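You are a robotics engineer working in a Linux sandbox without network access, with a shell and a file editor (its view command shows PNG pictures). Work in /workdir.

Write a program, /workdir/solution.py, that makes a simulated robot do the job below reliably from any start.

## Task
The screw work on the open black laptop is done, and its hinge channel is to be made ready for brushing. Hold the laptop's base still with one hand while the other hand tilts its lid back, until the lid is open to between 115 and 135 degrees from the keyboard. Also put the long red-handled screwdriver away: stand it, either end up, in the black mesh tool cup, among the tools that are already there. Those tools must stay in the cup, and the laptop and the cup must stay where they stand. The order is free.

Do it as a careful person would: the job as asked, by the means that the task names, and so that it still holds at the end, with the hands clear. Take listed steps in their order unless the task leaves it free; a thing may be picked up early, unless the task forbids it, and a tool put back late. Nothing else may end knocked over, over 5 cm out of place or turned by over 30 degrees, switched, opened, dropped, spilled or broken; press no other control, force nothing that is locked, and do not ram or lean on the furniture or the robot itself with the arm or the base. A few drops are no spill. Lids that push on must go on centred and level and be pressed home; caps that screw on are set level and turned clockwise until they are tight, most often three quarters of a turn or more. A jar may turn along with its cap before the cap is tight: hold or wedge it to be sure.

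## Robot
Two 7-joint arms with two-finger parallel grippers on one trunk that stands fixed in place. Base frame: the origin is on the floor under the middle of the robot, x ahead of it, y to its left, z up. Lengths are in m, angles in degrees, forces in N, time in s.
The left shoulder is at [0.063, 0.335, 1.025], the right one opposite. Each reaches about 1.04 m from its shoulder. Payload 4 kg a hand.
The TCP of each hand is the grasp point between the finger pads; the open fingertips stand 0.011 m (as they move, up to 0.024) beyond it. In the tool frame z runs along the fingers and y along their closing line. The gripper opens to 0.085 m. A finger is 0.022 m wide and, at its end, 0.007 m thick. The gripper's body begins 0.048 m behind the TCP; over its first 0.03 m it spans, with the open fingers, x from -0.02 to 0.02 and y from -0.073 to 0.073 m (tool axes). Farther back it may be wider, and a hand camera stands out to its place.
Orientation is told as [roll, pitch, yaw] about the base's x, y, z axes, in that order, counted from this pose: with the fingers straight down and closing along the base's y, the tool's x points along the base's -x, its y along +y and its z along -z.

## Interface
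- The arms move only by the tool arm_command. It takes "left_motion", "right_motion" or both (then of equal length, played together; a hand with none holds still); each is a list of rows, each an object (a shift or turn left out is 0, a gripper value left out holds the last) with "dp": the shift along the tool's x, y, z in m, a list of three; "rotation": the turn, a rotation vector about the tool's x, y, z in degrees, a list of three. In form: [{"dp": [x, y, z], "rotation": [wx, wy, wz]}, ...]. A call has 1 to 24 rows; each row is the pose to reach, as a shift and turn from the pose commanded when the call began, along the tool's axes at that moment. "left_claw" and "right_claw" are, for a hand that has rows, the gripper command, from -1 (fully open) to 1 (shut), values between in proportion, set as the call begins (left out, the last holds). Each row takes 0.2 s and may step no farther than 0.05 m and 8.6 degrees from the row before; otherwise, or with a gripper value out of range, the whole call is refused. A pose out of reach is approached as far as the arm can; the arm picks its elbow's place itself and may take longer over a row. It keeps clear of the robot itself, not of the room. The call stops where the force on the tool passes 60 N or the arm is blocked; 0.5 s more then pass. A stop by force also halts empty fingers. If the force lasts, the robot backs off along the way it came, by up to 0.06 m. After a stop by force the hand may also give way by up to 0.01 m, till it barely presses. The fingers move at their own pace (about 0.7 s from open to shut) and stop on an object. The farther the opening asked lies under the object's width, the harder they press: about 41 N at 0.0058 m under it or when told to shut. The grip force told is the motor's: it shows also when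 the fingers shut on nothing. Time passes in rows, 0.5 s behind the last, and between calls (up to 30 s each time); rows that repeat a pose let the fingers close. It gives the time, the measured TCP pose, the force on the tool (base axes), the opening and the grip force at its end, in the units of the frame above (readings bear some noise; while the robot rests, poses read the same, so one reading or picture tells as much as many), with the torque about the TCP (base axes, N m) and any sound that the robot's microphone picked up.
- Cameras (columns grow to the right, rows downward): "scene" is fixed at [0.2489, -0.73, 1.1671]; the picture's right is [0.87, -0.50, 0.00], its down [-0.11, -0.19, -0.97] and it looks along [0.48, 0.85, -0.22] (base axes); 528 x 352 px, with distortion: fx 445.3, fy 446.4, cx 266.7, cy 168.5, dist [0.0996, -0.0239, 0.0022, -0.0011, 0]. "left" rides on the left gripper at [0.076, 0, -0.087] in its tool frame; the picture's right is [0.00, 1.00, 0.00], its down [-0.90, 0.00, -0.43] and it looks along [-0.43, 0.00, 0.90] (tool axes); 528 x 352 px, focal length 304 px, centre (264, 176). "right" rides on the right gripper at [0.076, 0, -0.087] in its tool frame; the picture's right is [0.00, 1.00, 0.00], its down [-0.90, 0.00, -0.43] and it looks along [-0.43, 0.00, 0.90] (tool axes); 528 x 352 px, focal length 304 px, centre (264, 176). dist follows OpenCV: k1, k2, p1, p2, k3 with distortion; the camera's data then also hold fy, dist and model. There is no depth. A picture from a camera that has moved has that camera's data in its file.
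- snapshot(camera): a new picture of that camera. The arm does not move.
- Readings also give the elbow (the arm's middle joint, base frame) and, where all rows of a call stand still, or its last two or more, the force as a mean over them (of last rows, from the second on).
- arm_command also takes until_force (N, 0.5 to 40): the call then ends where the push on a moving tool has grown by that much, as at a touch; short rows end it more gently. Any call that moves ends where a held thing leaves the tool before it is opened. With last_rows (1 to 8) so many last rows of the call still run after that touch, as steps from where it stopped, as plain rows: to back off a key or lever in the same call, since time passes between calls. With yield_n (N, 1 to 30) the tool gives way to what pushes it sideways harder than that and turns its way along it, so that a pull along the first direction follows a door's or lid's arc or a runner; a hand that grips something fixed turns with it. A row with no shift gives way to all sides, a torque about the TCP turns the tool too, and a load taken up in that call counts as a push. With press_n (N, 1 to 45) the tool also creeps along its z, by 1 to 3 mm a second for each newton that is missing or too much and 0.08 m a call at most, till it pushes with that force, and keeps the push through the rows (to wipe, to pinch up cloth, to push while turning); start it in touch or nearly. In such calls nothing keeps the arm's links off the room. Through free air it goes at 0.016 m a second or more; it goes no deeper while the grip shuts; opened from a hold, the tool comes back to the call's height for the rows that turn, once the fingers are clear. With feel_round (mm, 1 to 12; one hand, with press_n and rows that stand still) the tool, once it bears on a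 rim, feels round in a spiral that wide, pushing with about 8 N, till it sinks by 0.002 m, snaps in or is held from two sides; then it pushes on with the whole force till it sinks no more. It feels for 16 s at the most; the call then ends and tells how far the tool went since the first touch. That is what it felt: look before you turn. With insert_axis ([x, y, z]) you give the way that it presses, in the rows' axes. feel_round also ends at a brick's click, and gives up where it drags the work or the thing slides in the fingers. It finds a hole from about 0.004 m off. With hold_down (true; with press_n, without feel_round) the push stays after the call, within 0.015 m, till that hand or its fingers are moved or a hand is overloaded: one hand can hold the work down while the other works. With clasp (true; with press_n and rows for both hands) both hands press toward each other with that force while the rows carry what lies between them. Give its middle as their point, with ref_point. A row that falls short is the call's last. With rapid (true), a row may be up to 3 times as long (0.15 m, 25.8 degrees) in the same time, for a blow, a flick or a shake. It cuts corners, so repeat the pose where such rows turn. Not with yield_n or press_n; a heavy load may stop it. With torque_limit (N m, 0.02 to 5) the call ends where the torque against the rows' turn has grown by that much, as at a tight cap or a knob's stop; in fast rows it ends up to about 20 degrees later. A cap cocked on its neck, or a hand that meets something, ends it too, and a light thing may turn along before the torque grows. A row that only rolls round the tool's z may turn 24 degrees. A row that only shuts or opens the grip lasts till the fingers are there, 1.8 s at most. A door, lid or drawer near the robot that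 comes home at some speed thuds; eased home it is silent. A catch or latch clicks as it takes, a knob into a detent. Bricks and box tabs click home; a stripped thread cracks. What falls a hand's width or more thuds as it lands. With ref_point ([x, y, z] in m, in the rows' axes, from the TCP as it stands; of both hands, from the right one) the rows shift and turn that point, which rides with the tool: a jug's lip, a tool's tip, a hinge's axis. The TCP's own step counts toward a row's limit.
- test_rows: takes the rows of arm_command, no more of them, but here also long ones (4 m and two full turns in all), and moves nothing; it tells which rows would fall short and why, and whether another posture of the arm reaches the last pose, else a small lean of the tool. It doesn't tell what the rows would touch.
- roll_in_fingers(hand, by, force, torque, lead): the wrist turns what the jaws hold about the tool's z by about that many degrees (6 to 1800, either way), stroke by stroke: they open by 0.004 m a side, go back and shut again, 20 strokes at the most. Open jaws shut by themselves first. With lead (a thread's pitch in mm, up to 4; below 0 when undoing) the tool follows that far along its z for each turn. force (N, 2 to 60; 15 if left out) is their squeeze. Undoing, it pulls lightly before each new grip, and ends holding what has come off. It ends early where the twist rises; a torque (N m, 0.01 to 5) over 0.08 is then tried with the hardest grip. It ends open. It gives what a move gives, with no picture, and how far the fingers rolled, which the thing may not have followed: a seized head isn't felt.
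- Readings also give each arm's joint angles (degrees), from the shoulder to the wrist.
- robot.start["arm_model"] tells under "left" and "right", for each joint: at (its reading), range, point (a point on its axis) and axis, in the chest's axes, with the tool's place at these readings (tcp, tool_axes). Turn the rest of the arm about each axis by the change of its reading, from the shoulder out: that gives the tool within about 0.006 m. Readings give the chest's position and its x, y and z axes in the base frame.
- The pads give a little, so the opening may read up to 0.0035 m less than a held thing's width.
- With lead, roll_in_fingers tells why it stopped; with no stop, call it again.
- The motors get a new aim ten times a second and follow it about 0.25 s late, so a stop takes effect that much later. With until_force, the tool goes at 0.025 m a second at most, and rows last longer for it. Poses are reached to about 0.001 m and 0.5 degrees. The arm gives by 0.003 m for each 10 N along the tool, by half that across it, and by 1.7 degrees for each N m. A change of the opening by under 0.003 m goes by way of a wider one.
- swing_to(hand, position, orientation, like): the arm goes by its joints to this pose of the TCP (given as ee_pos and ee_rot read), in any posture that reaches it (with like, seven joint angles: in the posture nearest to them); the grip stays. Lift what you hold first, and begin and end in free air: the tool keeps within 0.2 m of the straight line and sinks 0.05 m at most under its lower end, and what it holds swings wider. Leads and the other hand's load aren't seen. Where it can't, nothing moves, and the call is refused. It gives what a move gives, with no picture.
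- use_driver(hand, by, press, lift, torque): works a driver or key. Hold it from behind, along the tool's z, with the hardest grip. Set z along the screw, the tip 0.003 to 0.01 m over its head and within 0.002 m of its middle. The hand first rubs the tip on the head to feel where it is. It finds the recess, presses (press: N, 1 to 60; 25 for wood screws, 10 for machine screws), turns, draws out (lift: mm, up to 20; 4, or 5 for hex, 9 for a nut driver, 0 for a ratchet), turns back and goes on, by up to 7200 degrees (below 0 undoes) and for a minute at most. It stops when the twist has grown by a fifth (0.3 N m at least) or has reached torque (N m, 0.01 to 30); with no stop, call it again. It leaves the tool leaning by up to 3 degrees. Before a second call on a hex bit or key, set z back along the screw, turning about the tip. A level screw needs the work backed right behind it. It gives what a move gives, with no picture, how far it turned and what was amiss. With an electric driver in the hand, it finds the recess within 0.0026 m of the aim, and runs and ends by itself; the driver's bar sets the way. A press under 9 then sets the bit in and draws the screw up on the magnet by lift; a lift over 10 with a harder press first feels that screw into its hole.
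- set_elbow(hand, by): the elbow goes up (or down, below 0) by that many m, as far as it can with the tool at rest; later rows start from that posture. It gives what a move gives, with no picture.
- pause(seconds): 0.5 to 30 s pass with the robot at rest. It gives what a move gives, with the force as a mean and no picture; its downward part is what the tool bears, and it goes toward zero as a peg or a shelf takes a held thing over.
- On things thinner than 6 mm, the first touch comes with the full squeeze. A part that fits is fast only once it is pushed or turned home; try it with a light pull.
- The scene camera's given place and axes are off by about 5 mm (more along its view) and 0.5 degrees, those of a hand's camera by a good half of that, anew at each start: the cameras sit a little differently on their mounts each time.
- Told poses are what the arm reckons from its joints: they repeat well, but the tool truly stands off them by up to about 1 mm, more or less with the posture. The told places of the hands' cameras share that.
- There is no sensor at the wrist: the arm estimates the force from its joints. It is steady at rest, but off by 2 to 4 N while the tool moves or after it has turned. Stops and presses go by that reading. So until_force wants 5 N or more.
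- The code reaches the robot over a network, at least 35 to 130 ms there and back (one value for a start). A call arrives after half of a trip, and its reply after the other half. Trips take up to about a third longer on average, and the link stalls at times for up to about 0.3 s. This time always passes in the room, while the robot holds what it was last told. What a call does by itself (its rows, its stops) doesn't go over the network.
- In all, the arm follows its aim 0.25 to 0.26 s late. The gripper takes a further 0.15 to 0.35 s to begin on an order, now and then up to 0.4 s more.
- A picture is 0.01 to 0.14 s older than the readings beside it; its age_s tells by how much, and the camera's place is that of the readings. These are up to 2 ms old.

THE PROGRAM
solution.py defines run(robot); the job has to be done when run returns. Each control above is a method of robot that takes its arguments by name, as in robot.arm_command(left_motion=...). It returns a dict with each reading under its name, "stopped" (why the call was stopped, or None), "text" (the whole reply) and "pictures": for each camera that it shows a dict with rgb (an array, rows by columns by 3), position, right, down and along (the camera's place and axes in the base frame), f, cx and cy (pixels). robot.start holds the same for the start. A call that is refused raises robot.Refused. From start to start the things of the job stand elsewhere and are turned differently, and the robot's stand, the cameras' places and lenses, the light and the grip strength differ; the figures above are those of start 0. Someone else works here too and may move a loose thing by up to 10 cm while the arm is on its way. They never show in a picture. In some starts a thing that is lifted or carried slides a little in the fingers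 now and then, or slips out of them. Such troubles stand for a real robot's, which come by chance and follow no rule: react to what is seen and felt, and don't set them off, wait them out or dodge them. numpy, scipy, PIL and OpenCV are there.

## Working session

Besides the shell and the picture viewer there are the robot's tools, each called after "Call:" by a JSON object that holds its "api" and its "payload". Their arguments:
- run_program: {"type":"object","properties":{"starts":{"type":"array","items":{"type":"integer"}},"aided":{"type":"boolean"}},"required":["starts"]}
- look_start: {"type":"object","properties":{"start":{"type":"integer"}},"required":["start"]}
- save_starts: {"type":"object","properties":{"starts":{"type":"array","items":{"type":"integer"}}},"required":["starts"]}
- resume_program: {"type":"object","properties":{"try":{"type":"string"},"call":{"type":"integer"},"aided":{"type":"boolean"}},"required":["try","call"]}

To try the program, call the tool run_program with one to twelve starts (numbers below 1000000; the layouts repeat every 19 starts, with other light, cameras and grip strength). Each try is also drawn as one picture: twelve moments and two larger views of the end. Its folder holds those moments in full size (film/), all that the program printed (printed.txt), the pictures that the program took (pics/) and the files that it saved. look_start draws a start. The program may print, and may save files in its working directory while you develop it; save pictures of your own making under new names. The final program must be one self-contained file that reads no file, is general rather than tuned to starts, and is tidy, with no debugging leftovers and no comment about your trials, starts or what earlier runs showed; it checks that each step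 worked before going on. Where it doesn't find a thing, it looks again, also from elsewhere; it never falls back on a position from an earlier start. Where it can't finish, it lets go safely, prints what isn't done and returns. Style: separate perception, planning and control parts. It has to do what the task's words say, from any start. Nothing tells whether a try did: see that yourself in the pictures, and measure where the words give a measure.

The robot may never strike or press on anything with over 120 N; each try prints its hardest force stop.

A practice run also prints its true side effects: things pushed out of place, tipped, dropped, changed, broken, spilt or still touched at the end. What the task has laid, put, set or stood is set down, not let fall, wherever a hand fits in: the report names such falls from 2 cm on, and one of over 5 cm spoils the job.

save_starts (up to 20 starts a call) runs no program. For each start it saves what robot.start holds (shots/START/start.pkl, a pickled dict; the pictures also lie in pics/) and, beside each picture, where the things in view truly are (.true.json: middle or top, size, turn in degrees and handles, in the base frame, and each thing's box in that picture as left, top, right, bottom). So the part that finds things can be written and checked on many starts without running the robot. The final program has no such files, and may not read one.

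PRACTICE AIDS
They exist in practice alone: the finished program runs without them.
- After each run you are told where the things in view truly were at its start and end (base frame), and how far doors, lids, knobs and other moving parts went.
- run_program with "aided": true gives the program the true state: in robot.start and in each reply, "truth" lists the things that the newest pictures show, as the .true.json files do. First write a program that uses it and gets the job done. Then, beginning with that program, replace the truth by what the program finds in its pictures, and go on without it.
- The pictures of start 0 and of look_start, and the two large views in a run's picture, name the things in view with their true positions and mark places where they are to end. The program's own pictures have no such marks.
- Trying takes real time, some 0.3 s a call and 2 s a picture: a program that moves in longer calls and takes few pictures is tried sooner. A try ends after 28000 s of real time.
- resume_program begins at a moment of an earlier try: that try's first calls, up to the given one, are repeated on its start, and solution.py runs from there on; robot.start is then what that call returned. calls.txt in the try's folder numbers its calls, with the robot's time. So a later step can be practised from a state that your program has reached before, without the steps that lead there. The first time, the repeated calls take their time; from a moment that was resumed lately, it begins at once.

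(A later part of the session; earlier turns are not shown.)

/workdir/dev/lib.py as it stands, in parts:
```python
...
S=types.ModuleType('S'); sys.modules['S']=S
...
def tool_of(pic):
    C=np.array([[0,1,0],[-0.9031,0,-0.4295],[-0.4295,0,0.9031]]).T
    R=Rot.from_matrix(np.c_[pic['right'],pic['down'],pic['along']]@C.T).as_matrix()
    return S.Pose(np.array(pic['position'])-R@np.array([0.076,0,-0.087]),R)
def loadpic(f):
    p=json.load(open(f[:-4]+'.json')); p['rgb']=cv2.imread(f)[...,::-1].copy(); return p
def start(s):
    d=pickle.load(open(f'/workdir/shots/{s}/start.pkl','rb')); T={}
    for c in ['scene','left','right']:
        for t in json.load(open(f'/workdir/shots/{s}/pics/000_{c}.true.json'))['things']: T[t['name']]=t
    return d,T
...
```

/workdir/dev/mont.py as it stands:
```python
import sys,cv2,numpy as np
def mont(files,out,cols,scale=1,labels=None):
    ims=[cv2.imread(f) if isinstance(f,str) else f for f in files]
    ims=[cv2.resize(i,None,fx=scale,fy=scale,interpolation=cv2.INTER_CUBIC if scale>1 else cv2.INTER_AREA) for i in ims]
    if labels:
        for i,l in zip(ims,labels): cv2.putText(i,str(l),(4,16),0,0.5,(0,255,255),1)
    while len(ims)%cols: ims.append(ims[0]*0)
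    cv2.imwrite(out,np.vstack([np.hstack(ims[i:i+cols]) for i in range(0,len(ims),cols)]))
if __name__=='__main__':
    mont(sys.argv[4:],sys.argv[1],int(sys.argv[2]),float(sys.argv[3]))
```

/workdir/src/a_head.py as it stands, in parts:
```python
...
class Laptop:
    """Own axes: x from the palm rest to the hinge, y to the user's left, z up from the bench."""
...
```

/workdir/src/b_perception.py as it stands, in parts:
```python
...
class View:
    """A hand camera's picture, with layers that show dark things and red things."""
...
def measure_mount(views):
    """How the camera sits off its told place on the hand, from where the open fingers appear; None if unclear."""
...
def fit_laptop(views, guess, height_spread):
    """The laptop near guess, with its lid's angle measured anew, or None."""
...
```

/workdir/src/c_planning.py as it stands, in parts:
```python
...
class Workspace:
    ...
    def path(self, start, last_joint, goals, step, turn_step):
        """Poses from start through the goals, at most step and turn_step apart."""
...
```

Call:
{"api": "run_program", "payload": {"starts": [2,3,4,5,6,7]}}

```text
start 2: the program ran to its end; ended at 191 s after 129 calls; force stops 0; side effects: none; picture: runs/006_start2/film.png
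truly, at the start (base frame, m): open laptop middle [0.63, 0.176, 0.779], turned -91.0 degrees; laptop lid middle [0.733, 0.173, 0.898], turned to 85.0 degrees (shut 0.0, open 135.0); red screwdriver middle [0.593, -0.08, 0.78], turned -90.0 degrees; mesh tool cup middle [0.64, -0.22, 0.82], turned -90.0 degrees; black screwdriver middle [0.631, -0.198, 0.854], turned -87.0 degrees; long nose pliers middle [0.61, -0.221, 0.85], turned -88.0 degrees; orange screwdriver middle [0.636, -0.211, 0.838], turned -89.0 degrees; teal precision screwdriver middle [0.634, -0.236, 0.84], turned -98.0 degrees; teal precision screwdriver middle [0.633, -0.221, 0.833], turned -88.0 degrees; grey precision screwdriver middle [0.65, -0.213, 0.83], turned -143.0 degrees; wad of old tape middle [0.569, -0.261, 0.775]; right click key middle [0.541, 0.177, 0.787], slid to -0.0 (shut 0.0, open 0.001); touchpad middle [0.568, 0.196, 0.787], slid to -0.0 (shut 0.0, open 0.001); space key middle [0.61, 0.198, 0.787], slid to -0.0 (shut 0.0, open 0.001); left alt key middle [0.611, 0.247, 0.787], slid to -0.0 (shut 0.0, open 0.001); right alt key middle [0.609, 0.149, 0.787], slid to -0.0 (shut 0.0, open 0.001)
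truly, at the end (base frame, m): open laptop middle [0.631, 0.177, 0.779], turned -91.0 degrees; laptop lid middle [0.805, 0.171, 0.875], turned to 125.8 degrees (shut 0.0, open 135.0); red screwdriver middle [0.666, -0.185, 0.878], turned -7.0 degrees; mesh tool cup middle [0.64, -0.22, 0.82], turned -90.0 degrees; black screwdriver middle [0.632, -0.198, 0.855], turned -87.0 degrees; orange screwdriver middle [0.636, -0.211, 0.838], turned -89.0 degrees; long nose pliers middle [0.61, -0.221, 0.85], turned -88.0 degrees; teal precision screwdriver middle [0.633, -0.235, 0.84], turned -98.0 degrees; teal precision screwdriver middle [0.634, -0.221, 0.833], turned -88.0 degrees; grey precision screwdriver middle [0.651, -0.213, 0.83], turned -144.0 degrees; touchpad middle [0.568, 0.196, 0.787], slid to -0.0 (shut 0.0, open 0.001); right click key middle [0.541, 0.177, 0.787], slid to -0.0 (shut 0.0, open 0.001); left alt key middle [0.611, 0.247, 0.787], slid to -0.0 (shut 0.0, open 0.001); home key middle [0.612, 0.264, 0.787], slid to -0.0 (shut 0.0, open 0.001); space key middle [0.61, 0.198, 0.787], slid to -0.0 (shut 0.0, open 0.001); fn key middle [0.612, 0.279, 0.787], slid to -0.0 (shut 0.0, open 0.001)
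truly, parts that move: laptop lid turns from 0 (shut) to 135 (open) degrees: 85 at the start, 85 to 125.8 on the way, 125.8 at the end; right click key slides from 0 (shut) to 1 (open) mm: -0 at the start, -0 to -0 on the way, -0 at the end; touchpad slides from 0 (shut) to 1 (open) mm: -0 at the start, -0 to -0 on the way, -0 at the end; space key slides from 0 (shut) to 1 (open) mm: -0 at the start, -0 to -0 on the way, -0 at the end; left alt key slides from 0 (shut) to 1 (open) mm: -0 at the start, -0 to -0 on the way, -0 at the end; right alt key slides from 0 (shut) to 1 (open) mm: -0 at the start, -0 to -0 on the way, -0 at the end; home key slides from 0 (shut) to 1 (open) mm: -0 at the start, -0 to -0 on the way, -0 at the end; fn key slides from 0 (shut) to 1 (open) mm: -0 at the start, -0 to -0 on the way, -0 at the end
DBG mount [0.0039 0.0009 0.0021 0.0011] 0.45
DBG mount [-0.0014  0.0009 -0.0032  0.1577] 0.43
The base moved by 0 mm.
The lid stands at 124 degrees.
DBG remeasure [-0.1604 -0.      0.0197] 0.0053 [0.0036 0.0012 0.    ]
DBG remeasure [-0.1602  0.      0.0199] 0.0003 [0.0035 0.0017 0.    ]
DBG left 0.0062
DBG final tip [-0.0052 -0.0374  0.0498] mid [0.0263 0.0375 0.114 ] tilt 51.7 [0.0019 0.0019 0.    ]
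Setback: the screwdriver lies where the hand cannot take it.
Setback: the screwdriver lies where the hand cannot take it.
Setback: the screwdriver lies where the hand cannot take it.
Setback: the screwdriver lies where the hand cannot take it.
Not done: standing the screwdriver in the cup.

start 3: the program ran to its end; ended at 335 s after 173 calls; force stops 0; side effects: none; picture: runs/006_start3/film.png
truly, at the start (base frame, m): open laptop middle [0.63, 0.226, 0.779], turned -91.0 degrees; laptop lid middle [0.733, 0.223, 0.898], turned to 85.0 degrees (shut 0.0, open 135.0); red screwdriver middle [0.593, -0.03, 0.78], turned -90.0 degrees; mesh tool cup middle [0.64, -0.17, 0.82], turned -90.0 degrees; black screwdriver middle [0.631, -0.148, 0.854], turned -87.0 degrees; long nose pliers middle [0.61, -0.171, 0.85], turned -88.0 degrees; orange screwdriver middle [0.636, -0.161, 0.838], turned -89.0 degrees; teal precision screwdriver middle [0.634, -0.186, 0.84], turned -98.0 degrees; teal precision screwdriver middle [0.633, -0.171, 0.833], turned -88.0 degrees; grey precision screwdriver middle [0.65, -0.163, 0.83], turned -143.0 degrees; wad of old tape middle [0.569, -0.211, 0.775]
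truly, at the end (base frame, m): open laptop middle [0.631, 0.227, 0.779], turned -91.0 degrees; laptop lid middle [0.804, 0.221, 0.875], turned to 125.1 degrees (shut 0.0, open 135.0); red screwdriver middle [0.595, -0.028, 0.78], turned -90.0 degrees; mesh tool cup middle [0.64, -0.17, 0.82], turned -90.0 degrees; black screwdriver middle [0.631, -0.148, 0.854], turned -87.0 degrees; teal precision screwdriver middle [0.634, -0.186, 0.84], turned -98.0 degrees; orange screwdriver middle [0.636, -0.161, 0.838], turned -89.0 degrees; long nose pliers middle [0.61, -0.171, 0.85], turned -88.0 degrees; teal precision screwdriver middle [0.633, -0.171, 0.833], turned -88.0 degrees; grey precision screwdriver middle [0.65, -0.163, 0.83], turned -142.0 degrees; right click key middle [0.541, 0.227, 0.787], slid to -0.0 (shut 0.0, open 0.001); touchpad middle [0.568, 0.246, 0.787], slid to -0.0 (shut 0.0, open 0.001); space key middle [0.61, 0.248, 0.787], slid to -0.0 (shut 0.0, open 0.001); right alt key middle [0.609, 0.199, 0.787], slid to -0.0 (shut 0.0, open 0.001); letter b key middle [0.628, 0.245, 0.787], slid to -0.0 (shut 0.0, open 0.001); menu key middle [0.609, 0.183, 0.787], slid to -0.0 (shut 0.0, open 0.001)
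truly, parts that move: laptop lid turns from 0 (shut) to 135 (open) degrees: 85 at the start, 85 to 125.1 on the way, 125.1 at the end; right click key slides from 0 (shut) to 1 (open) mm: -0 at the start, -0 to -0 on the way, -0 at the end; touchpad slides from 0 (shut) to 1 (open) mm: -0 at the start, -0 to -0 on the way, -0 at the end; space key slides from 0 (shut) to 1 (open) mm: -0 at the start, -0 to -0 on the way, -0 at the end; right alt key slides from 0 (shut) to 1 (open) mm: -0 at the start, -0 to -0 on the way, -0 at the end; menu key slides from 0 (shut) to 1 (open) mm: -0 at the start, -0 to -0 on the way, -0 at the end; letter b key slides from 0 (shut) to 1 (open) mm: -0 at the start, -0 to -0 on the way, -0 at the end; letter n key slides from 0 (shut) to 1 (open) mm: -0 at the start, -0 to -0 on the way, -0 at the end
DBG mount [-0.0017 -0.0003  0.0037 -0.1186] 0.52
DBG mount [ 0.0026 -0.0009 -0.0005  0.1287] 0.37
DBG mount [ 0.0018  0.0011 -0.0003  0.2045] 0.44
The base moved by 0 mm.
The lid stands at 124 degrees.
Setback: the left hand fell short of its aim.
Setback: the left hand fell short of its aim.
Setback: the left hand fell short of its aim.
Setback: the left hand fell short of its aim.
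Setback: the left hand fell short of its aim.
Not done: standing the screwdriver in the cup.

start 4: the program ran to its end; ended at 140 s after 73 calls; force stops 0; side effects: none; picture: runs/006_start4/film.png
truly, at the start (base frame, m): open laptop middle [0.68, 0.226, 0.779], turned -91.0 degrees; laptop lid middle [0.783, 0.223, 0.898], turned to 85.0 degrees (shut 0.0, open 135.0); red screwdriver middle [0.643, -0.03, 0.78], turned -90.0 degrees; mesh tool cup middle [0.69, -0.17, 0.82], turned -90.0 degrees; black screwdriver middle [0.681, -0.148, 0.854], turned -87.0 degrees; long nose pliers middle [0.66, -0.171, 0.85], turned -88.0 degrees; orange screwdriver middle [0.686, -0.161, 0.838], turned -89.0 degrees; teal precision screwdriver middle [0.684, -0.186, 0.84], turned -98.0 degrees; teal precision screwdriver middle [0.683, -0.171, 0.833], turned -88.0 degrees
truly, at the end (base frame, m): open laptop middle [0.681, 0.227, 0.779], turned -91.0 degrees; laptop lid middle [0.853, 0.221, 0.876], turned to 124.4 degrees (shut 0.0, open 135.0); red screwdriver middle [0.717, -0.142, 0.875], turned -9.0 degrees; mesh tool cup middle [0.69, -0.17, 0.82], turned -90.0 degrees; black screwdriver middle [0.681, -0.148, 0.854], turned -87.0 degrees; long nose pliers middle [0.66, -0.171, 0.85], turned -88.0 degrees; teal precision screwdriver middle [0.685, -0.187, 0.839], turned -98.0 degrees; orange screwdriver middle [0.687, -0.16, 0.837], turned -87.0 degrees; teal precision screwdriver middle [0.683, -0.17, 0.833], turned -87.0 degrees; grey precision screwdriver middle [0.703, -0.165, 0.832], turned -146.0 degrees; right click key middle [0.591, 0.227, 0.787], slid to -0.0 (shut 0.0, open 0.001); touchpad middle [0.618, 0.246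, 0.787], slid to -0.0 (shut 0.0, open 0.001); space key middle [0.66, 0.248, 0.787], slid to -0.0 (shut 0.0, open 0.001); wad of old tape middle [0.619, -0.211, 0.775]; right alt key middle [0.659, 0.199, 0.787], slid to -0.0 (shut 0.0, open 0.001); menu key middle [0.659, 0.183, 0.787], slid to -0.0 (shut 0.0, open 0.001)
truly, parts that move: laptop lid turns from 0 (shut) to 135 (open) degrees: 85 at the start, 85 to 124.4 on the way, 124.4 at the end; right click key slides from 0 (shut) to 1 (open) mm: -0 at the start, -0 to -0 on the way, -0 at the end; touchpad slides from 0 (shut) to 1 (open) mm: -0 at the start, -0 to -0 on the way, -0 at the end; space key slides from 0 (shut) to 1 (open) mm: -0 at the start, -0 to -0 on the way, -0 at the end; right alt key slides from 0 (shut) to 1 (open) mm: -0 at the start, -0 to -0 on the way, -0 at the end; menu key slides from 0 (shut) to 1 (open) mm: -0 at the start, -0 to -0 on the way, -0 at the end; fn key slides from 0 (shut) to 1 (open) mm: -0 at the start, -0 to -0 on the way, -0 at the end; home key slides from 0 (shut) to 1 (open) mm: -0 at the start, -0 to -0 on the way, -0 at the end
DBG mount [-0.0004  0.001   0.0013 -0.1526] 0.4
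DBG mount [-0.0026  0.0024  0.0025 -0.3121] 0.4
The base moved by 1 mm.
The lid stands at 123 degrees.
DBG remeasure [-0.1635 -0.      0.0027] 0.0018 [0.0005 0.0011 0.    ]
DBG remeasure [-0.1632  0.      0.0034] 0.0008 [0.0006 0.0009 0.    ]
DBG left 0.0048
DBG final tip [ 0.0127 -0.013   0.0169] mid [0.0271 0.0294 0.1102] tilt 25.6 [0.0008 0.0005 0.    ]
Done.

start 5: the program ran to its end; ended at 340 s after 175 calls; force stops 0; side effects: none; picture: runs/006_start5/film.png
truly, at the start (base frame, m): open laptop middle [0.58, 0.176, 0.779], turned -91.0 degrees; laptop lid middle [0.683, 0.173, 0.898], turned to 85.0 degrees (shut 0.0, open 135.0); red screwdriver middle [0.543, -0.08, 0.78], turned -90.0 degrees; mesh tool cup middle [0.59, -0.22, 0.82], turned -90.0 degrees; black screwdriver middle [0.581, -0.198, 0.854], turned -87.0 degrees; right click key middle [0.491, 0.177, 0.787], slid to -0.0 (shut 0.0, open 0.001); touchpad middle [0.518, 0.196, 0.787], slid to -0.0 (shut 0.0, open 0.001); long nose pliers middle [0.56, -0.221, 0.85], turned -88.0 degrees; orange screwdriver middle [0.586, -0.211, 0.838], turned -89.0 degrees; left alt key middle [0.561, 0.247, 0.787], slid to -0.0 (shut 0.0, open 0.001); home key middle [0.562, 0.264, 0.787], slid to -0.0 (shut 0.0, open 0.001); teal precision screwdriver middle [0.584, -0.236, 0.84], turned -98.0 degrees; space key middle [0.56, 0.198, 0.787], slid to -0.0 (shut 0.0, open 0.001); fn key middle [0.562, 0.279, 0.787], slid to -0.0 (shut 0.0, open 0.001); left ctrl key middle [0.562, 0.298, 0.787], slid to -0.0 (shut 0.0, open 0.001); teal precision screwdriver middle [0.583, -0.221, 0.833], turned -88.0 degrees
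truly, at the end (base frame, m): open laptop middle [0.581, 0.177, 0.779], turned -91.0 degrees; laptop lid middle [0.754, 0.171, 0.876], turned to 124.9 degrees (shut 0.0, open 135.0); red screwdriver middle [0.544, -0.083, 0.78], turned -91.0 degrees; mesh tool cup middle [0.59, -0.22, 0.82], turned -90.0 degrees; black screwdriver middle [0.581, -0.198, 0.854], turned -87.0 degrees; orange screwdriver middle [0.586, -0.211, 0.838], turned -89.0 degrees; long nose pliers middle [0.56, -0.221, 0.85], turned -88.0 degrees; teal precision screwdriver middle [0.584, -0.236, 0.84], turned -98.0 degrees; teal precision screwdriver middle [0.583, -0.221, 0.833], turned -88.0 degrees; grey precision screwdriver middle [0.6, -0.213, 0.83], turned -142.0 degrees; left alt key middle [0.561, 0.247, 0.787], slid to -0.0 (shut 0.0, open 0.001); home key middle [0.562, 0.264, 0.787], slid to -0.0 (shut 0.0, open 0.001); letter c key middle [0.579, 0.232, 0.787], slid to -0.0 (shut 0.0, open 0.001); letter x key middle [0.579, 0.25, 0.787], slid to -0.0 (shut 0.0, open 0.001); fn key middle [0.562, 0.279, 0.787], slid to -0.0 (shut 0.0, open 0.001); space key middle [0.56, 0.198, 0.787], slid to -0.0 (shut 0.0, open 0.001)
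truly, parts that move: laptop lid turns from 0 (shut) to 135 (open) degrees: 85 at the start, 85 to 124.9 on the way, 124.9 at the end; right click key slides from 0 (shut) to 1 (open) mm: -0 at the start, -0 to -0 on the way, -0 at the end; touchpad slides from 0 (shut) to 1 (open) mm: -0 at the start, -0 to -0 on the way, -0 at the end; left alt key slides from 0 (shut) to 1 (open) mm: -0 at the start, -0 to -0 on the way, -0 at the end; home key slides from 0 (shut) to 1 (open) mm: -0 at the start, -0 to -0 on the way, -0 at the end; space key slides from 0 (shut) to 1 (open) mm: -0 at the start, -0 to -0 on the way, -0 at the end; fn key slides from 0 (shut) to 1 (open) mm: -0 at the start, -0 to -0 on the way, -0 at the end; left ctrl key slides from 0 (shut) to 1 (open) mm: -0 at the start, -0 to -0 on the way, -0 at the end
DBG mount [ 0.0018 -0.0018 -0.0014  0.1614] 0.42
DBG mount [-0.0018  0.0056 -0.0026  0.0608] 0.35
DBG mount [-0.0013  0.0051 -0.005   0.124 ] 0.45
The base moved by 0 mm.
The lid stands at 124 degrees.
Setback: the left hand fell short of its aim.
Setback: the left hand fell short of its aim.
Setback: the left hand fell short of its aim.
Setback: the left hand fell short of its aim.
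Setback: the left hand fell short of its aim.
Not done: standing the screwdriver in the cup.

start 6: the program ran to its end; ended at 224 s after 145 calls; force stops 0; side effects: none; picture: runs/006_start6/film.png
truly, at the start (base frame, m): open laptop middle [0.58, 0.127, 0.779], turned -91.0 degrees; laptop lid middle [0.683, 0.123, 0.898], turned to 85.0 degrees (shut 0.0, open 135.0); red screwdriver middle [0.543, -0.13, 0.78], turned -90.0 degrees; mesh tool cup middle [0.59, -0.27, 0.82], turned -90.0 degrees; black screwdriver middle [0.581, -0.248, 0.854], turned -87.0 degrees; orange screwdriver middle [0.586, -0.261, 0.838], turned -89.0 degrees; long nose pliers middle [0.56, -0.271, 0.85], turned -88.0 degrees; teal precision screwdriver middle [0.584, -0.286, 0.84], turned -98.0 degrees; teal precision screwdriver middle [0.583, -0.271, 0.833], turned -88.0 degrees; grey precision screwdriver middle [0.601, -0.263, 0.83], turned -143.0 degrees; right click key middle [0.49, 0.127, 0.787], slid to -0.0 (shut 0.0, open 0.001); wad of old tape middle [0.519, -0.311, 0.775]; touchpad middle [0.518, 0.146, 0.787], slid to -0.0 (shut 0.0, open 0.001); left alt key middle [0.561, 0.197, 0.787], slid to -0.0 (shut 0.0, open 0.001); space key middle [0.56, 0.148, 0.787], slid to -0.0 (shut 0.0, open 0.001); right arrow key middle [0.547, 0.006, 0.787], slid to -0.0 (shut 0.0, open 0.001)
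truly, at the end (base frame, m): open laptop middle [0.58, 0.127, 0.779], turned -91.0 degrees; laptop lid middle [0.755, 0.121, 0.875], turned to 125.3 degrees (shut 0.0, open 135.0); red screwdriver middle [0.617, -0.225, 0.846], turned 106.0 degrees; mesh tool cup middle [0.584, -0.292, 0.82], turned -106.0 degrees; black screwdriver middle [0.584, -0.268, 0.855], turned -101.0 degrees; orange screwdriver middle [0.586, -0.28, 0.838], turned -105.0 degrees; long nose pliers middle [0.556, -0.284, 0.85], turned -107.0 degrees; teal precision screwdriver middle [0.576, -0.299, 0.838], turned -119.0 degrees; teal precision screwdriver middle [0.58, -0.287, 0.833], turned -103.0 degrees; grey precision screwdriver middle [0.597, -0.288, 0.83], turned -169.0 degrees; fn key middle [0.562, 0.229, 0.787], slid to -0.0 (shut 0.0, open 0.001); left ctrl key middle [0.562, 0.248, 0.787], slid to -0.0 (shut 0.0, open 0.001); home key middle [0.562, 0.214, 0.787], slid to -0.0 (shut 0.0, open 0.001); left shift key middle [0.58, 0.243, 0.787], slid to -0.0 (shut 0.0, open 0.001); letter z key middle [0.579, 0.219, 0.787], slid to -0.0 (shut 0.0, open 0.001); left alt key middle [0.561, 0.197, 0.787], slid to -0.0 (shut 0.0, open 0.001)
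truly, parts that move: laptop lid turns from 0 (shut) to 135 (open) degrees: 85 at the start, 85 to 125.3 on the way, 125.3 at the end; right click key slides from 0 (shut) to 1 (open) mm: -0 at the start, -0 to -0 on the way, -0 at the end; touchpad slides from 0 (shut) to 1 (open) mm: -0 at the start, -0 to -0 on the way, -0 at the end; left alt key slides from 0 (shut) to 1 (open) mm: -0 at the start, -0 to -0 on the way, -0 at the end; space key slides from 0 (shut) to 1 (open) mm: -0 at the start, -0 to -0 on the way, -0 at the end; right arrow key slides from 0 (shut) to 1 (open) mm: -0 at the start, -0 to -0 on the way, -0 at the end; home key slides from 0 (shut) to 1 (open) mm: -0 at the start, -0 to -0 on the way, -0 at the end; fn key slides from 0 (shut) to 1 (open) mm: -0 at the start, -0 to -0 on the way, -0 at the end
DBG mount [ 0.0017  0.0026 -0.0023  0.2897] 0.42
DBG mount [-0.0004  0.0012 -0.0046  0.0434] 0.39
DBG mount [-2.000e-03  1.000e-04 -4.700e-03  1.567e-01] 0.46
The base moved by 0 mm.
The lid stands at 125 degrees.
DBG remeasure [-0.1644  0.      0.0227] 0.0069 [ 0.0007 -0.0004  0.    ]
DBG remeasure [-0.1645  0.      0.0235] 0.0008 [ 0.0003 -0.0006  0.    ]
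DBG left 0.0054
DBG final tip [-0.0121 -0.0355  0.0532] mid [0.0314 0.036  0.114 ] tilt 54.0 [-0.0006  0.0001  0.    ]
Setback: the screwdriver lies where the hand cannot take it.
DBG remeasure [-0.1669  0.      0.021 ] 0.0015 [-0.0071 -0.0269  0.    ]
Setback: the right hand fell short of its aim.
Setback: the screwdriver lies where the hand cannot take it.
Setback: the screwdriver lies where the hand cannot take it.
Not done: standing the screwdriver in the cup.

start 7: the program ran to its end; ended at 190 s after 129 calls; force stops 0; side effects: none; picture: runs/006_start7/film.png
truly, at the start (base frame, m): open laptop middle [0.63, 0.127, 0.779], turned -91.0 degrees; laptop lid middle [0.733, 0.123, 0.898], turned to 85.0 degrees (shut 0.0, open 135.0); red screwdriver middle [0.593, -0.13, 0.78], turned -90.0 degrees; mesh tool cup middle [0.64, -0.27, 0.82], turned -90.0 degrees; black screwdriver middle [0.631, -0.248, 0.854], turned -87.0 degrees; long nose pliers middle [0.61, -0.271, 0.85], turned -88.0 degrees; orange screwdriver middle [0.636, -0.261, 0.838], turned -89.0 degrees; teal precision screwdriver middle [0.634, -0.286, 0.84], turned -98.0 degrees; teal precision screwdriver middle [0.633, -0.271, 0.833], turned -88.0 degrees; grey precision screwdriver middle [0.651, -0.263, 0.83], turned -143.0 degrees; wad of old tape middle [0.569, -0.311, 0.775]; right click key middle [0.54, 0.127, 0.787], slid to -0.0 (shut 0.0, open 0.001); touchpad middle [0.568, 0.146, 0.787], slid to -0.0 (shut 0.0, open 0.001); right arrow key middle [0.597, 0.006, 0.787], slid to -0.0 (shut 0.0, open 0.001)
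truly, at the end (base frame, m): open laptop middle [0.631, 0.127, 0.779], turned -91.0 degrees; laptop lid middle [0.805, 0.121, 0.875], turned to 125.3 degrees (shut 0.0, open 135.0); red screwdriver middle [0.664, -0.233, 0.877], turned -6.0 degrees; mesh tool cup middle [0.64, -0.27, 0.82], turned -90.0 degrees; black screwdriver middle [0.631, -0.248, 0.854], turned -87.0 degrees; orange screwdriver middle [0.636, -0.261, 0.838], turned -89.0 degrees; long nose pliers middle [0.61, -0.271, 0.85], turned -88.0 degrees; teal precision screwdriver middle [0.633, -0.284, 0.84], turned -98.0 degrees; teal precision screwdriver middle [0.634, -0.271, 0.833], turned -88.0 degrees; grey precision screwdriver middle [0.651, -0.263, 0.83], turned -146.0 degrees; fn key middle [0.612, 0.229, 0.787], slid to -0.0 (shut 0.0, open 0.001); left ctrl key middle [0.612, 0.248, 0.787], slid to -0.0 (shut 0.0, open 0.001); home key middle [0.612, 0.214, 0.787], slid to -0.0 (shut 0.0, open 0.001); left alt key middle [0.611, 0.197, 0.787], slid to -0.0 (shut 0.0, open 0.001); left shift key middle [0.63, 0.243, 0.787], slid to -0.0 (shut 0.0, open 0.001); letter z key middle [0.629, 0.219, 0.787], slid to -0.0 (shut 0.0, open 0.001)
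truly, parts that move: laptop lid turns from 0 (shut) to 135 (open) degrees: 85 at the start, 85 to 125.3 on the way, 125.3 at the end; right click key slides from 0 (shut) to 1 (open) mm: -0 at the start, -0 to -0 on the way, -0 at the end; touchpad slides from 0 (shut) to 1 (open) mm: -0 at the start, -0 to -0 on the way, -0 at the end; right arrow key slides from 0 (shut) to 1 (open) mm: -0 at the start, -0 to -0 on the way, -0 at the end; page down key slides from 0 (shut) to 1 (open) mm: -0 at the start, -0 to -0 on the way, -0 at the end; down arrow key slides from 0 (shut) to 1 (open) mm: -0 at the start, -0 to -0 on the way, -0 at the end; right shift key slides from 0 (shut) to 1 (open) mm: -0 at the start, -0 to -0 on the way, -0 at the end; fn key slides from 0 (shut) to 1 (open) mm: -0 at the start, -0 to -0 on the way, -0 at the end
DBG mount [ 0.0033  0.0012 -0.0042 -0.1092] 0.41
DBG mount [-0.0006 -0.0004  0.0048  0.2048] 0.43
The base moved by 0 mm.
The lid stands at 124 degrees.
DBG remeasure [-0.1624  0.      0.0171] 0.0029 [ 0.0003 -0.0014  0.    ]
DBG remeasure [-0.1627  0.      0.0174] 0.0004 [ 0.0003 -0.0011  0.    ]
DBG left 0.0056
DBG final tip [-0.004  -0.0379  0.0495] mid [0.0244 0.0388 0.1129] tilt 52.2 [-0.0001 -0.0007  0.    ]
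Setback: the screwdriver lies where the hand cannot take it.
Setback: the screwdriver lies where the hand cannot take it.
Setback: the screwdriver lies where the hand cannot take it.
Setback: the screwdriver lies where the hand cannot take it.
Not done: standing the screwdriver in the cup.
```

```bash
cd /workdir; for s in 3 5; do echo == $s; grep -n "^[0-9.]* l n" runs/006_start$s/log.txt | sed -n '14,19p' | cut -c1-420; done; echo; grep -n " r n" runs/006_start3/log.txt | sed -n '20,24p' | cut -c1-200; cat runs/006_start2/calls.txt | sed -n '84,100p' | cut -c1-100; ls runs/006_start2/pics/*.png | sed -n '18,26p'
```

```text
== 3
29:70.2 l n3 ['left_claw'] [0.5725, 0.3294, 1.1568] [13.4, 42.9, 178.2] F[0.4, 0.0, 0.6] w0.0852 g0.1 q[20, 1, 35, 102, -36, 45, 41]  
31:72.3 l n3 ['left_claw'] [0.5395, 0.2394, 1.1553] [13.6, 42.2, 178.8] F[-0.1, 0.4, 0.1] w0.0852 g0.2 q[27, -5, 22, 107, -17, 36, 12]  
35:74.7 l n1 ['left_claw'] [0.5398, 0.2385, 1.1564] [14.3, 41.8, 179.3] F[0.5, 0.8, 0.5] w0.0852 g0.1 q[26, -5, 22, 106, -18, 37, 13]  
53:105.5 l n8 ['left_claw'] [0.4678, 0.0596, 1.0888] [10.7, 75.2, 156.8] F[-0.1, 0.5, 0.8] w0.0852 g0.0 q[-13, 10, -50, 145, -6, -48, 8]  
54:109.7 l n6 ['left_claw'] [0.5391, 0.2391, 1.1562] [13.9, 42.0, 178.7] F[-0.3, -0.7, 0.1] w0.0852 g0.0 q[-46, -4, -44, 104, 151, -40, -157]  
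63:129.8 l n1 ['left_claw'] [0.5392, 0.2383, 1.1565] [14.0, 42.0, 178.7] F[-0.6, 0.5, 0.6] w0.0852 g0.1 q[-46, -4, -44, 104, 151, -40, -157]  
== 5
29:70.0 l n2 ['left_claw'] [0.5227, 0.277, 1.1573] [12.8, 42.9, 177.9] F[1.8, 2.1, 0.0] w0.0851 g0.0 q[-17, -6, -10, 108, -31, 41, 30]  
31:71.2 l n2 ['left_claw'] [0.5398, 0.2386, 1.1564] [14.2, 42.0, 178.8] F[0.4, 1.3, 0.1] w0.0851 g0.0 q[-15, -3, -16, 105, -25, 38, 20]  
35:73.6 l n1 ['left_claw'] [0.5396, 0.2385, 1.1562] [14.2, 42.1, 178.7] F[0.4, 2.4, 0.9] w0.0851 g0.1 q[-15, -3, -16, 105, -25, 38, 20]  
53:102.6 l n9 ['left_claw'] [0.4509, 0.0485, 1.094] [11.4, 72.8, 154.8] F[0.2, 0.6, -0.2] w0.0851 g0.1 q[8, 3, -26, 144, -176, 40, 175]  
54:106.0 l n7 ['left_claw'] [0.5404, 0.2377, 1.157] [14.5, 42.1, 178.7] F[0.0, 0.9, 2.4] w0.0851 g0.0 q[98, -27, 66, 107, -140, -44, 142]  
64:126.3 l n1 ['left_claw'] [0.5392, 0.2384, 1.1571] [14.0, 41.8, 179.0] F[2.0, 0.9, -1.2] w0.0851 g0.1 q[98, -27, 65, 107, -140, -44, 142]  

50:92.2 r n4 ['right_claw'] [0.6561, -0.0295, 0.7942] [-0.1, -1.2, 180.0] F[0.7, 0.1, 1.4] w0.0219 g23.5 q[28, 64, 5, 46, -6, 71, -24]  
51:93.5 r n4 [] [0.6564, -0.0301, 0.8382] [-0.1, -1.3, 180.0] F[2.6, 1.1, -1.0] w0.0219 g23.6 q[28, 61, 5, 43, -6, 77, -24]  
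52:98.4 r n21 [] [0.6837, -0.1259, 1.1141] [-11.7, 78.1, -111.8] F[2.1, 7.2, 2.8] w0.0219 g23.9 q[-38, 65, -72, 70, -20, 53, 87]  
55:115.0 r n24 [] [0.6579, -0.0291, 0.8566] [-0.7, -0.4, -180.0] F[2.5, 0.4, -0.7] w0.0219 g23.7 q[28, 60, 4, 44, -5, 77, -24]  
56:116.0 r n1 [] [0.6564, -0.0294, 0.8394] [0.2, -1.7, -180.0] F[0.8, 0.7, -1.3] w0.0219 g23.9 q[28, 62, 4, 42, -4, 78, -25]  
84 150.3 s arm_command
85 150.3 s snapshot
86 151.4 s arm_command
87 153.9 s arm_command
88 154.7 s arm_command
89 154.8 s snapshot
90 155.6 s arm_command
91 155.8 s snapshot
92 157.8 s arm_command
93 157.9 s snapshot
94 159.4 s arm_command
95 159.5 s snapshot
96 162.5 s arm_command
97 162.6 s snapshot
98 163.9 s arm_command
99 164.0 s snapshot
100 165.0 s arm_command
runs/006_start2/pics/071_left.png
runs/006_start2/pics/075_left.png
runs/006_start2/pics/088_right.png
runs/006_start2/pics/090_left.png
runs/006_start2/pics/095_right.png
runs/006_start2/pics/097_left.png
runs/006_start2/pics/100_right.png
runs/006_start2/pics/102_right.png
runs/006_start2/pics/104_right.png
```

View /workdir/runs/006_start6/film.png

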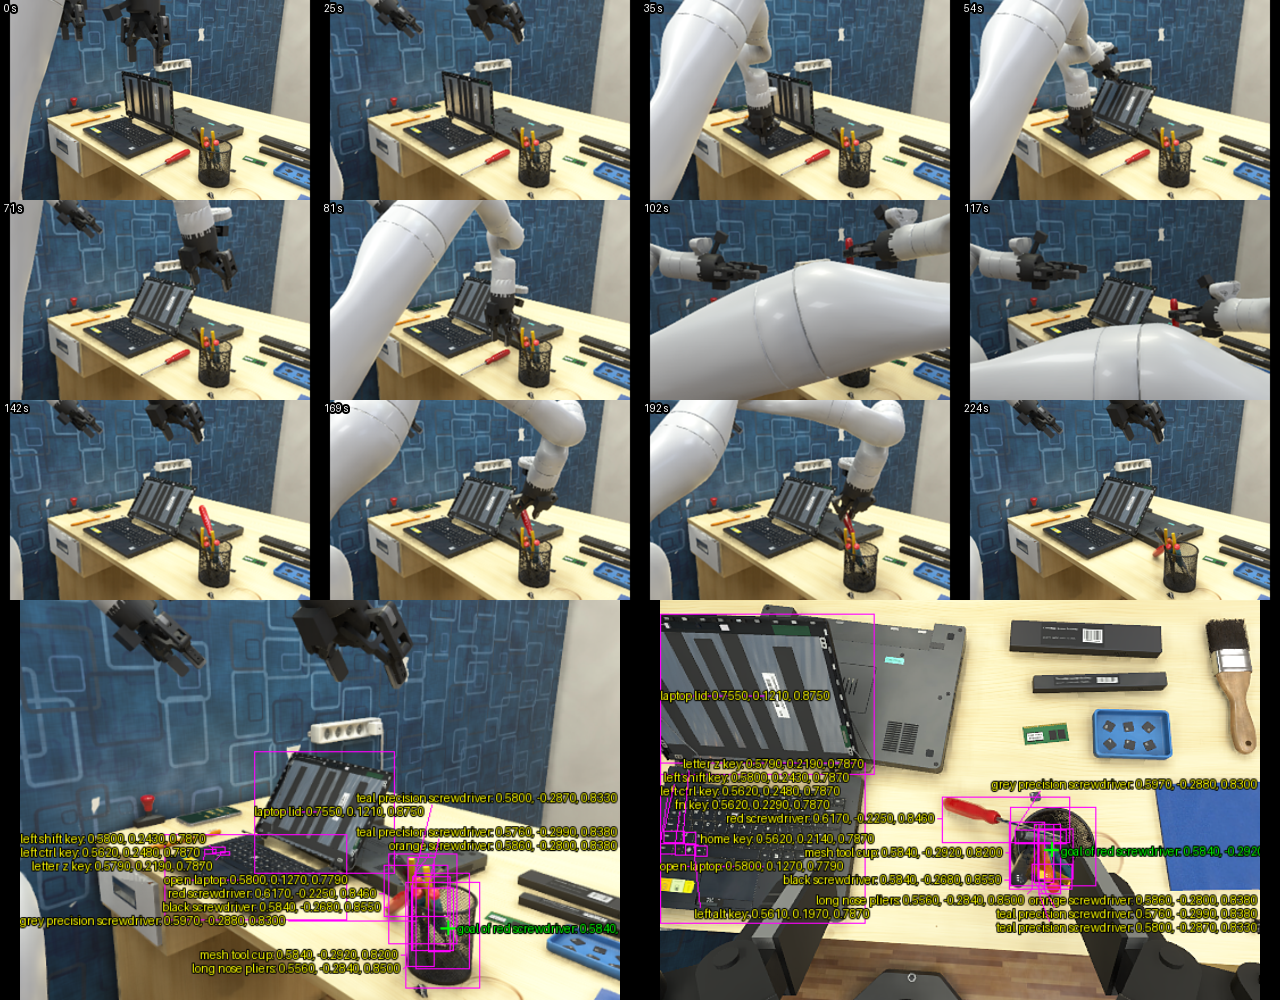

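```bash
cd /workdir && python3 - <<'E'
import sys; sys.path.insert(0,'dev')
from lib import *
ims=[]
for r,fs in [('006_start2',['075_left','088_right','090_left'])]:
    for f in fs:
        im=cv2.imread(f'/workdir/runs/{r}/pics/{f}.png'); ims.append(im)
fs=sorted(glob.glob('/workdir/runs/006_start4/pics/*.png'))[-3:]
ims+= [cv2.imread(f) for f in fs]
cv2.imwrite('/workdir/dev/a.png',np.vstack([np.hstack(ims[:3]),np.hstack(ims[3:])]))
d,T=start(0)
for c in ['left','right']:
    p=d['pictures'][c]; R=Rot.from_euler('xyz',d[c+'_ee_rot'],degrees=True).as_matrix()@np.diag([-1,1,-1])
    print(R.T@(np.array(p['position'])-d[c+'_ee_pos']), R.T@p['along'], R.T@p['right'])
print(np.array(d['arm_model']['left']['range']))
print(p.keys())
E
ls runs/006_start2/film; python3 -c "import mujoco" 
```

```text
[ 0.0763 -0.0011 -0.0881] [-0.4295  0.0003  0.9031] [-0.0007  1.     -0.0008]
[ 0.0759  0.0004 -0.0872] [-0.4294  0.0004  0.9031] [-0.0014  1.     -0.0011]
[[-175.  175.]
 [-126.  126.]
 [-175.  175.]
 [   2.  145.]
 [-175.  175.]
 [-117.  117.]
 [-175.  175.]]
dict_keys(['position', 'right', 'down', 'along', 'f', 'cx', 'cy', 'age_s', 'rgb'])
00_0s.png
01_15s.png
02_33s.png
03_46s.png
04_64s.png
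05_75s.png
06_95s.png
07_110s.png
08_137s.png
09_154s.png
10_182s.png
11_191s.png
```

View /workdir/dev/a.png

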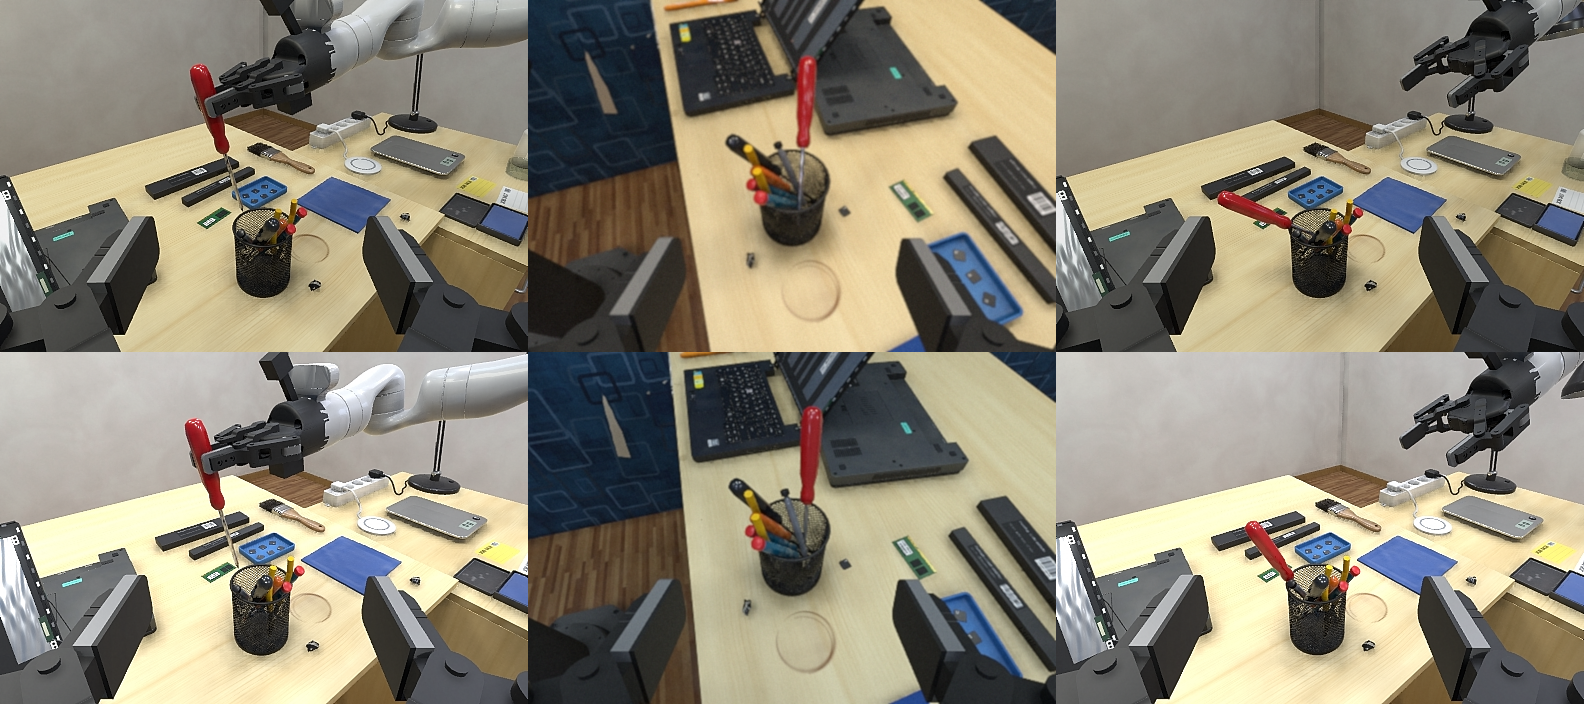

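```bash
cd /workdir/dev && cat > t6.py <<'E'
from lib import *
D=[]
for s in range(39):
    d,T=start(s)
    for c in ['left','right']:
        p=d['pictures'][c]; R=Rot.from_euler('xyz',d[c+'_ee_rot'],degrees=True).as_matrix()@np.diag([-1,1,-1])
        D.append(np.r_[R.T@(np.array(p['position'])-d[c+'_ee_pos'])*1000, R.T@p['along']])
D=np.array(D); print(D.mean(0),D.std(0))
# laptop fits on the dedicated views
for run in sorted(glob.glob('/workdir/runs/00[56]*')):
    s=int(run.split('start')[1]); d,T=start(s)
    fs=sorted(glob.glob(run+'/pics/*_left.png'))
    P=[loadpic(f) for f in fs]
    e=S.measure_mount([S.View(p,tool_of(p)) for p in P[:2]])
    true=np.array(T['open laptop']['centre'])-[0,0,.009]
    for f,p in list(zip(fs,P))[1:7]:
        v=S.View(p,tool_of(p),e)
        l=S.fit_laptop([v],S.Laptop(true,-1,90),0.01)
        if abs(v.position[0]-true[0]+.06)<.02 and abs(v.position[1]-true[1]-.12)<.02: print(s,f[-12:],l and (np.round((l.foot-true)*1000,1),round(l.heading,1),round(l.angle,1)))
E
python3 t6.py
```

```text
[ 76.297    0.0391 -87.4962  -0.4304   0.0001   0.9026] [0.5706 0.5881 0.464  0.0009 0.0009 0.0004]
DBG mount [-0.0016  0.0005  0.0025 -0.1222] 0.7
1 015_left.png (array([-0. , -0.9,  1. ]), np.float64(-1.3), np.float64(84.4))
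1 017_left.png (array([-0.1, -0.8,  1.1]), np.float64(-1.3), np.float64(84.4))
1 040_left.png (array([ 0.1, -0.7,  1. ]), np.float64(-1.2), np.float64(123.8))
DBG mount [-0.0016  0.0012 -0.0041  0.0281] 0.65
2 015_left.png (array([ 2.5,  2.4, -0.2]), np.float64(-1.1), np.float64(84.3))
2 018_left.png (array([ 2.7,  2.6, -0.1]), np.float64(-1.1), np.float64(84.3))
2 040_left.png (array([ 2.7,  2.6, -0.1]), np.float64(-1.1), np.float64(124.4))
DBG mount [ 0.0029  0.0001 -0.0013  0.1547] 0.64
3 016_left.png (array([-0.2,  4.3, -1.3]), np.float64(-1.0), np.float64(84.6))
3 019_left.png (array([-0.1,  4. , -0.9]), np.float64(-1.1), np.float64(84.6))
3 041_left.png (array([-0.1,  4. , -1. ]), np.float64(-1.1), np.float64(124.1))
DBG mount [-0.001   0.0026 -0.0003 -0.3408] 0.63
4 015_left.png (array([-2.2,  1.5, -0.5]), np.float64(-1.2), np.float64(84.7))
4 018_left.png (array([-2.2,  1.4, -0.3]), np.float64(-1.2), np.float64(84.6))
4 040_left.png (array([-1.8,  1.8, -0.4]), np.float64(-1.3), np.float64(123.2))
DBG mount [-0.0003  0.0061 -0.0051  0.1494] 0.65
5 016_left.png (array([-0.6, -1.2, -1.9]), np.float64(-1.3), np.float64(84.7))
5 019_left.png (array([-0.5, -1.2, -1.5]), np.float64(-1.3), np.float64(84.6))
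5 041_left.png (array([-0.4, -1.3, -1.6]), np.float64(-1.3), np.float64(123.9))
DBG mount [-0.0007  0.0008 -0.0051  0.169 ] 0.63
6 008_left.png (array([ 2.2,  1.2, -1.3]), np.float64(-1.1), np.float64(84.4))
6 010_left.png (array([ 2.3,  1.7, -1.1]), np.float64(-1.1), np.float64(84.4))
6 015_left.png (array([ 2.2,  1.4, -1.3]), np.float64(-1.1), np.float64(84.4))
6 018_left.png (array([ 2.3,  1.4, -1.2]), np.float64(-1.1), np.float64(84.4))
6 040_left.png (array([ 2. ,  1.5, -1. ]), np.float64(-1.2), np.float64(124.8))
6 046_left.png (array([ 2.5,  1.6, -1.4]), np.float64(-1.1), np.float64(125.1))
DBG mount [-0.0013 -0.0005  0.0037  0.2559] 0.75
7 015_left.png (array([-0.2, -1.4, -0.5]), np.float64(-1.2), np.float64(84.6))
7 018_left.png (array([-0.4, -1.4, -0.5]), np.float64(-1.3), np.float64(84.6))
7 040_left.png (array([-0.3, -1.1, -0.9]), np.float64(-1.2), np.float64(124.3))
```

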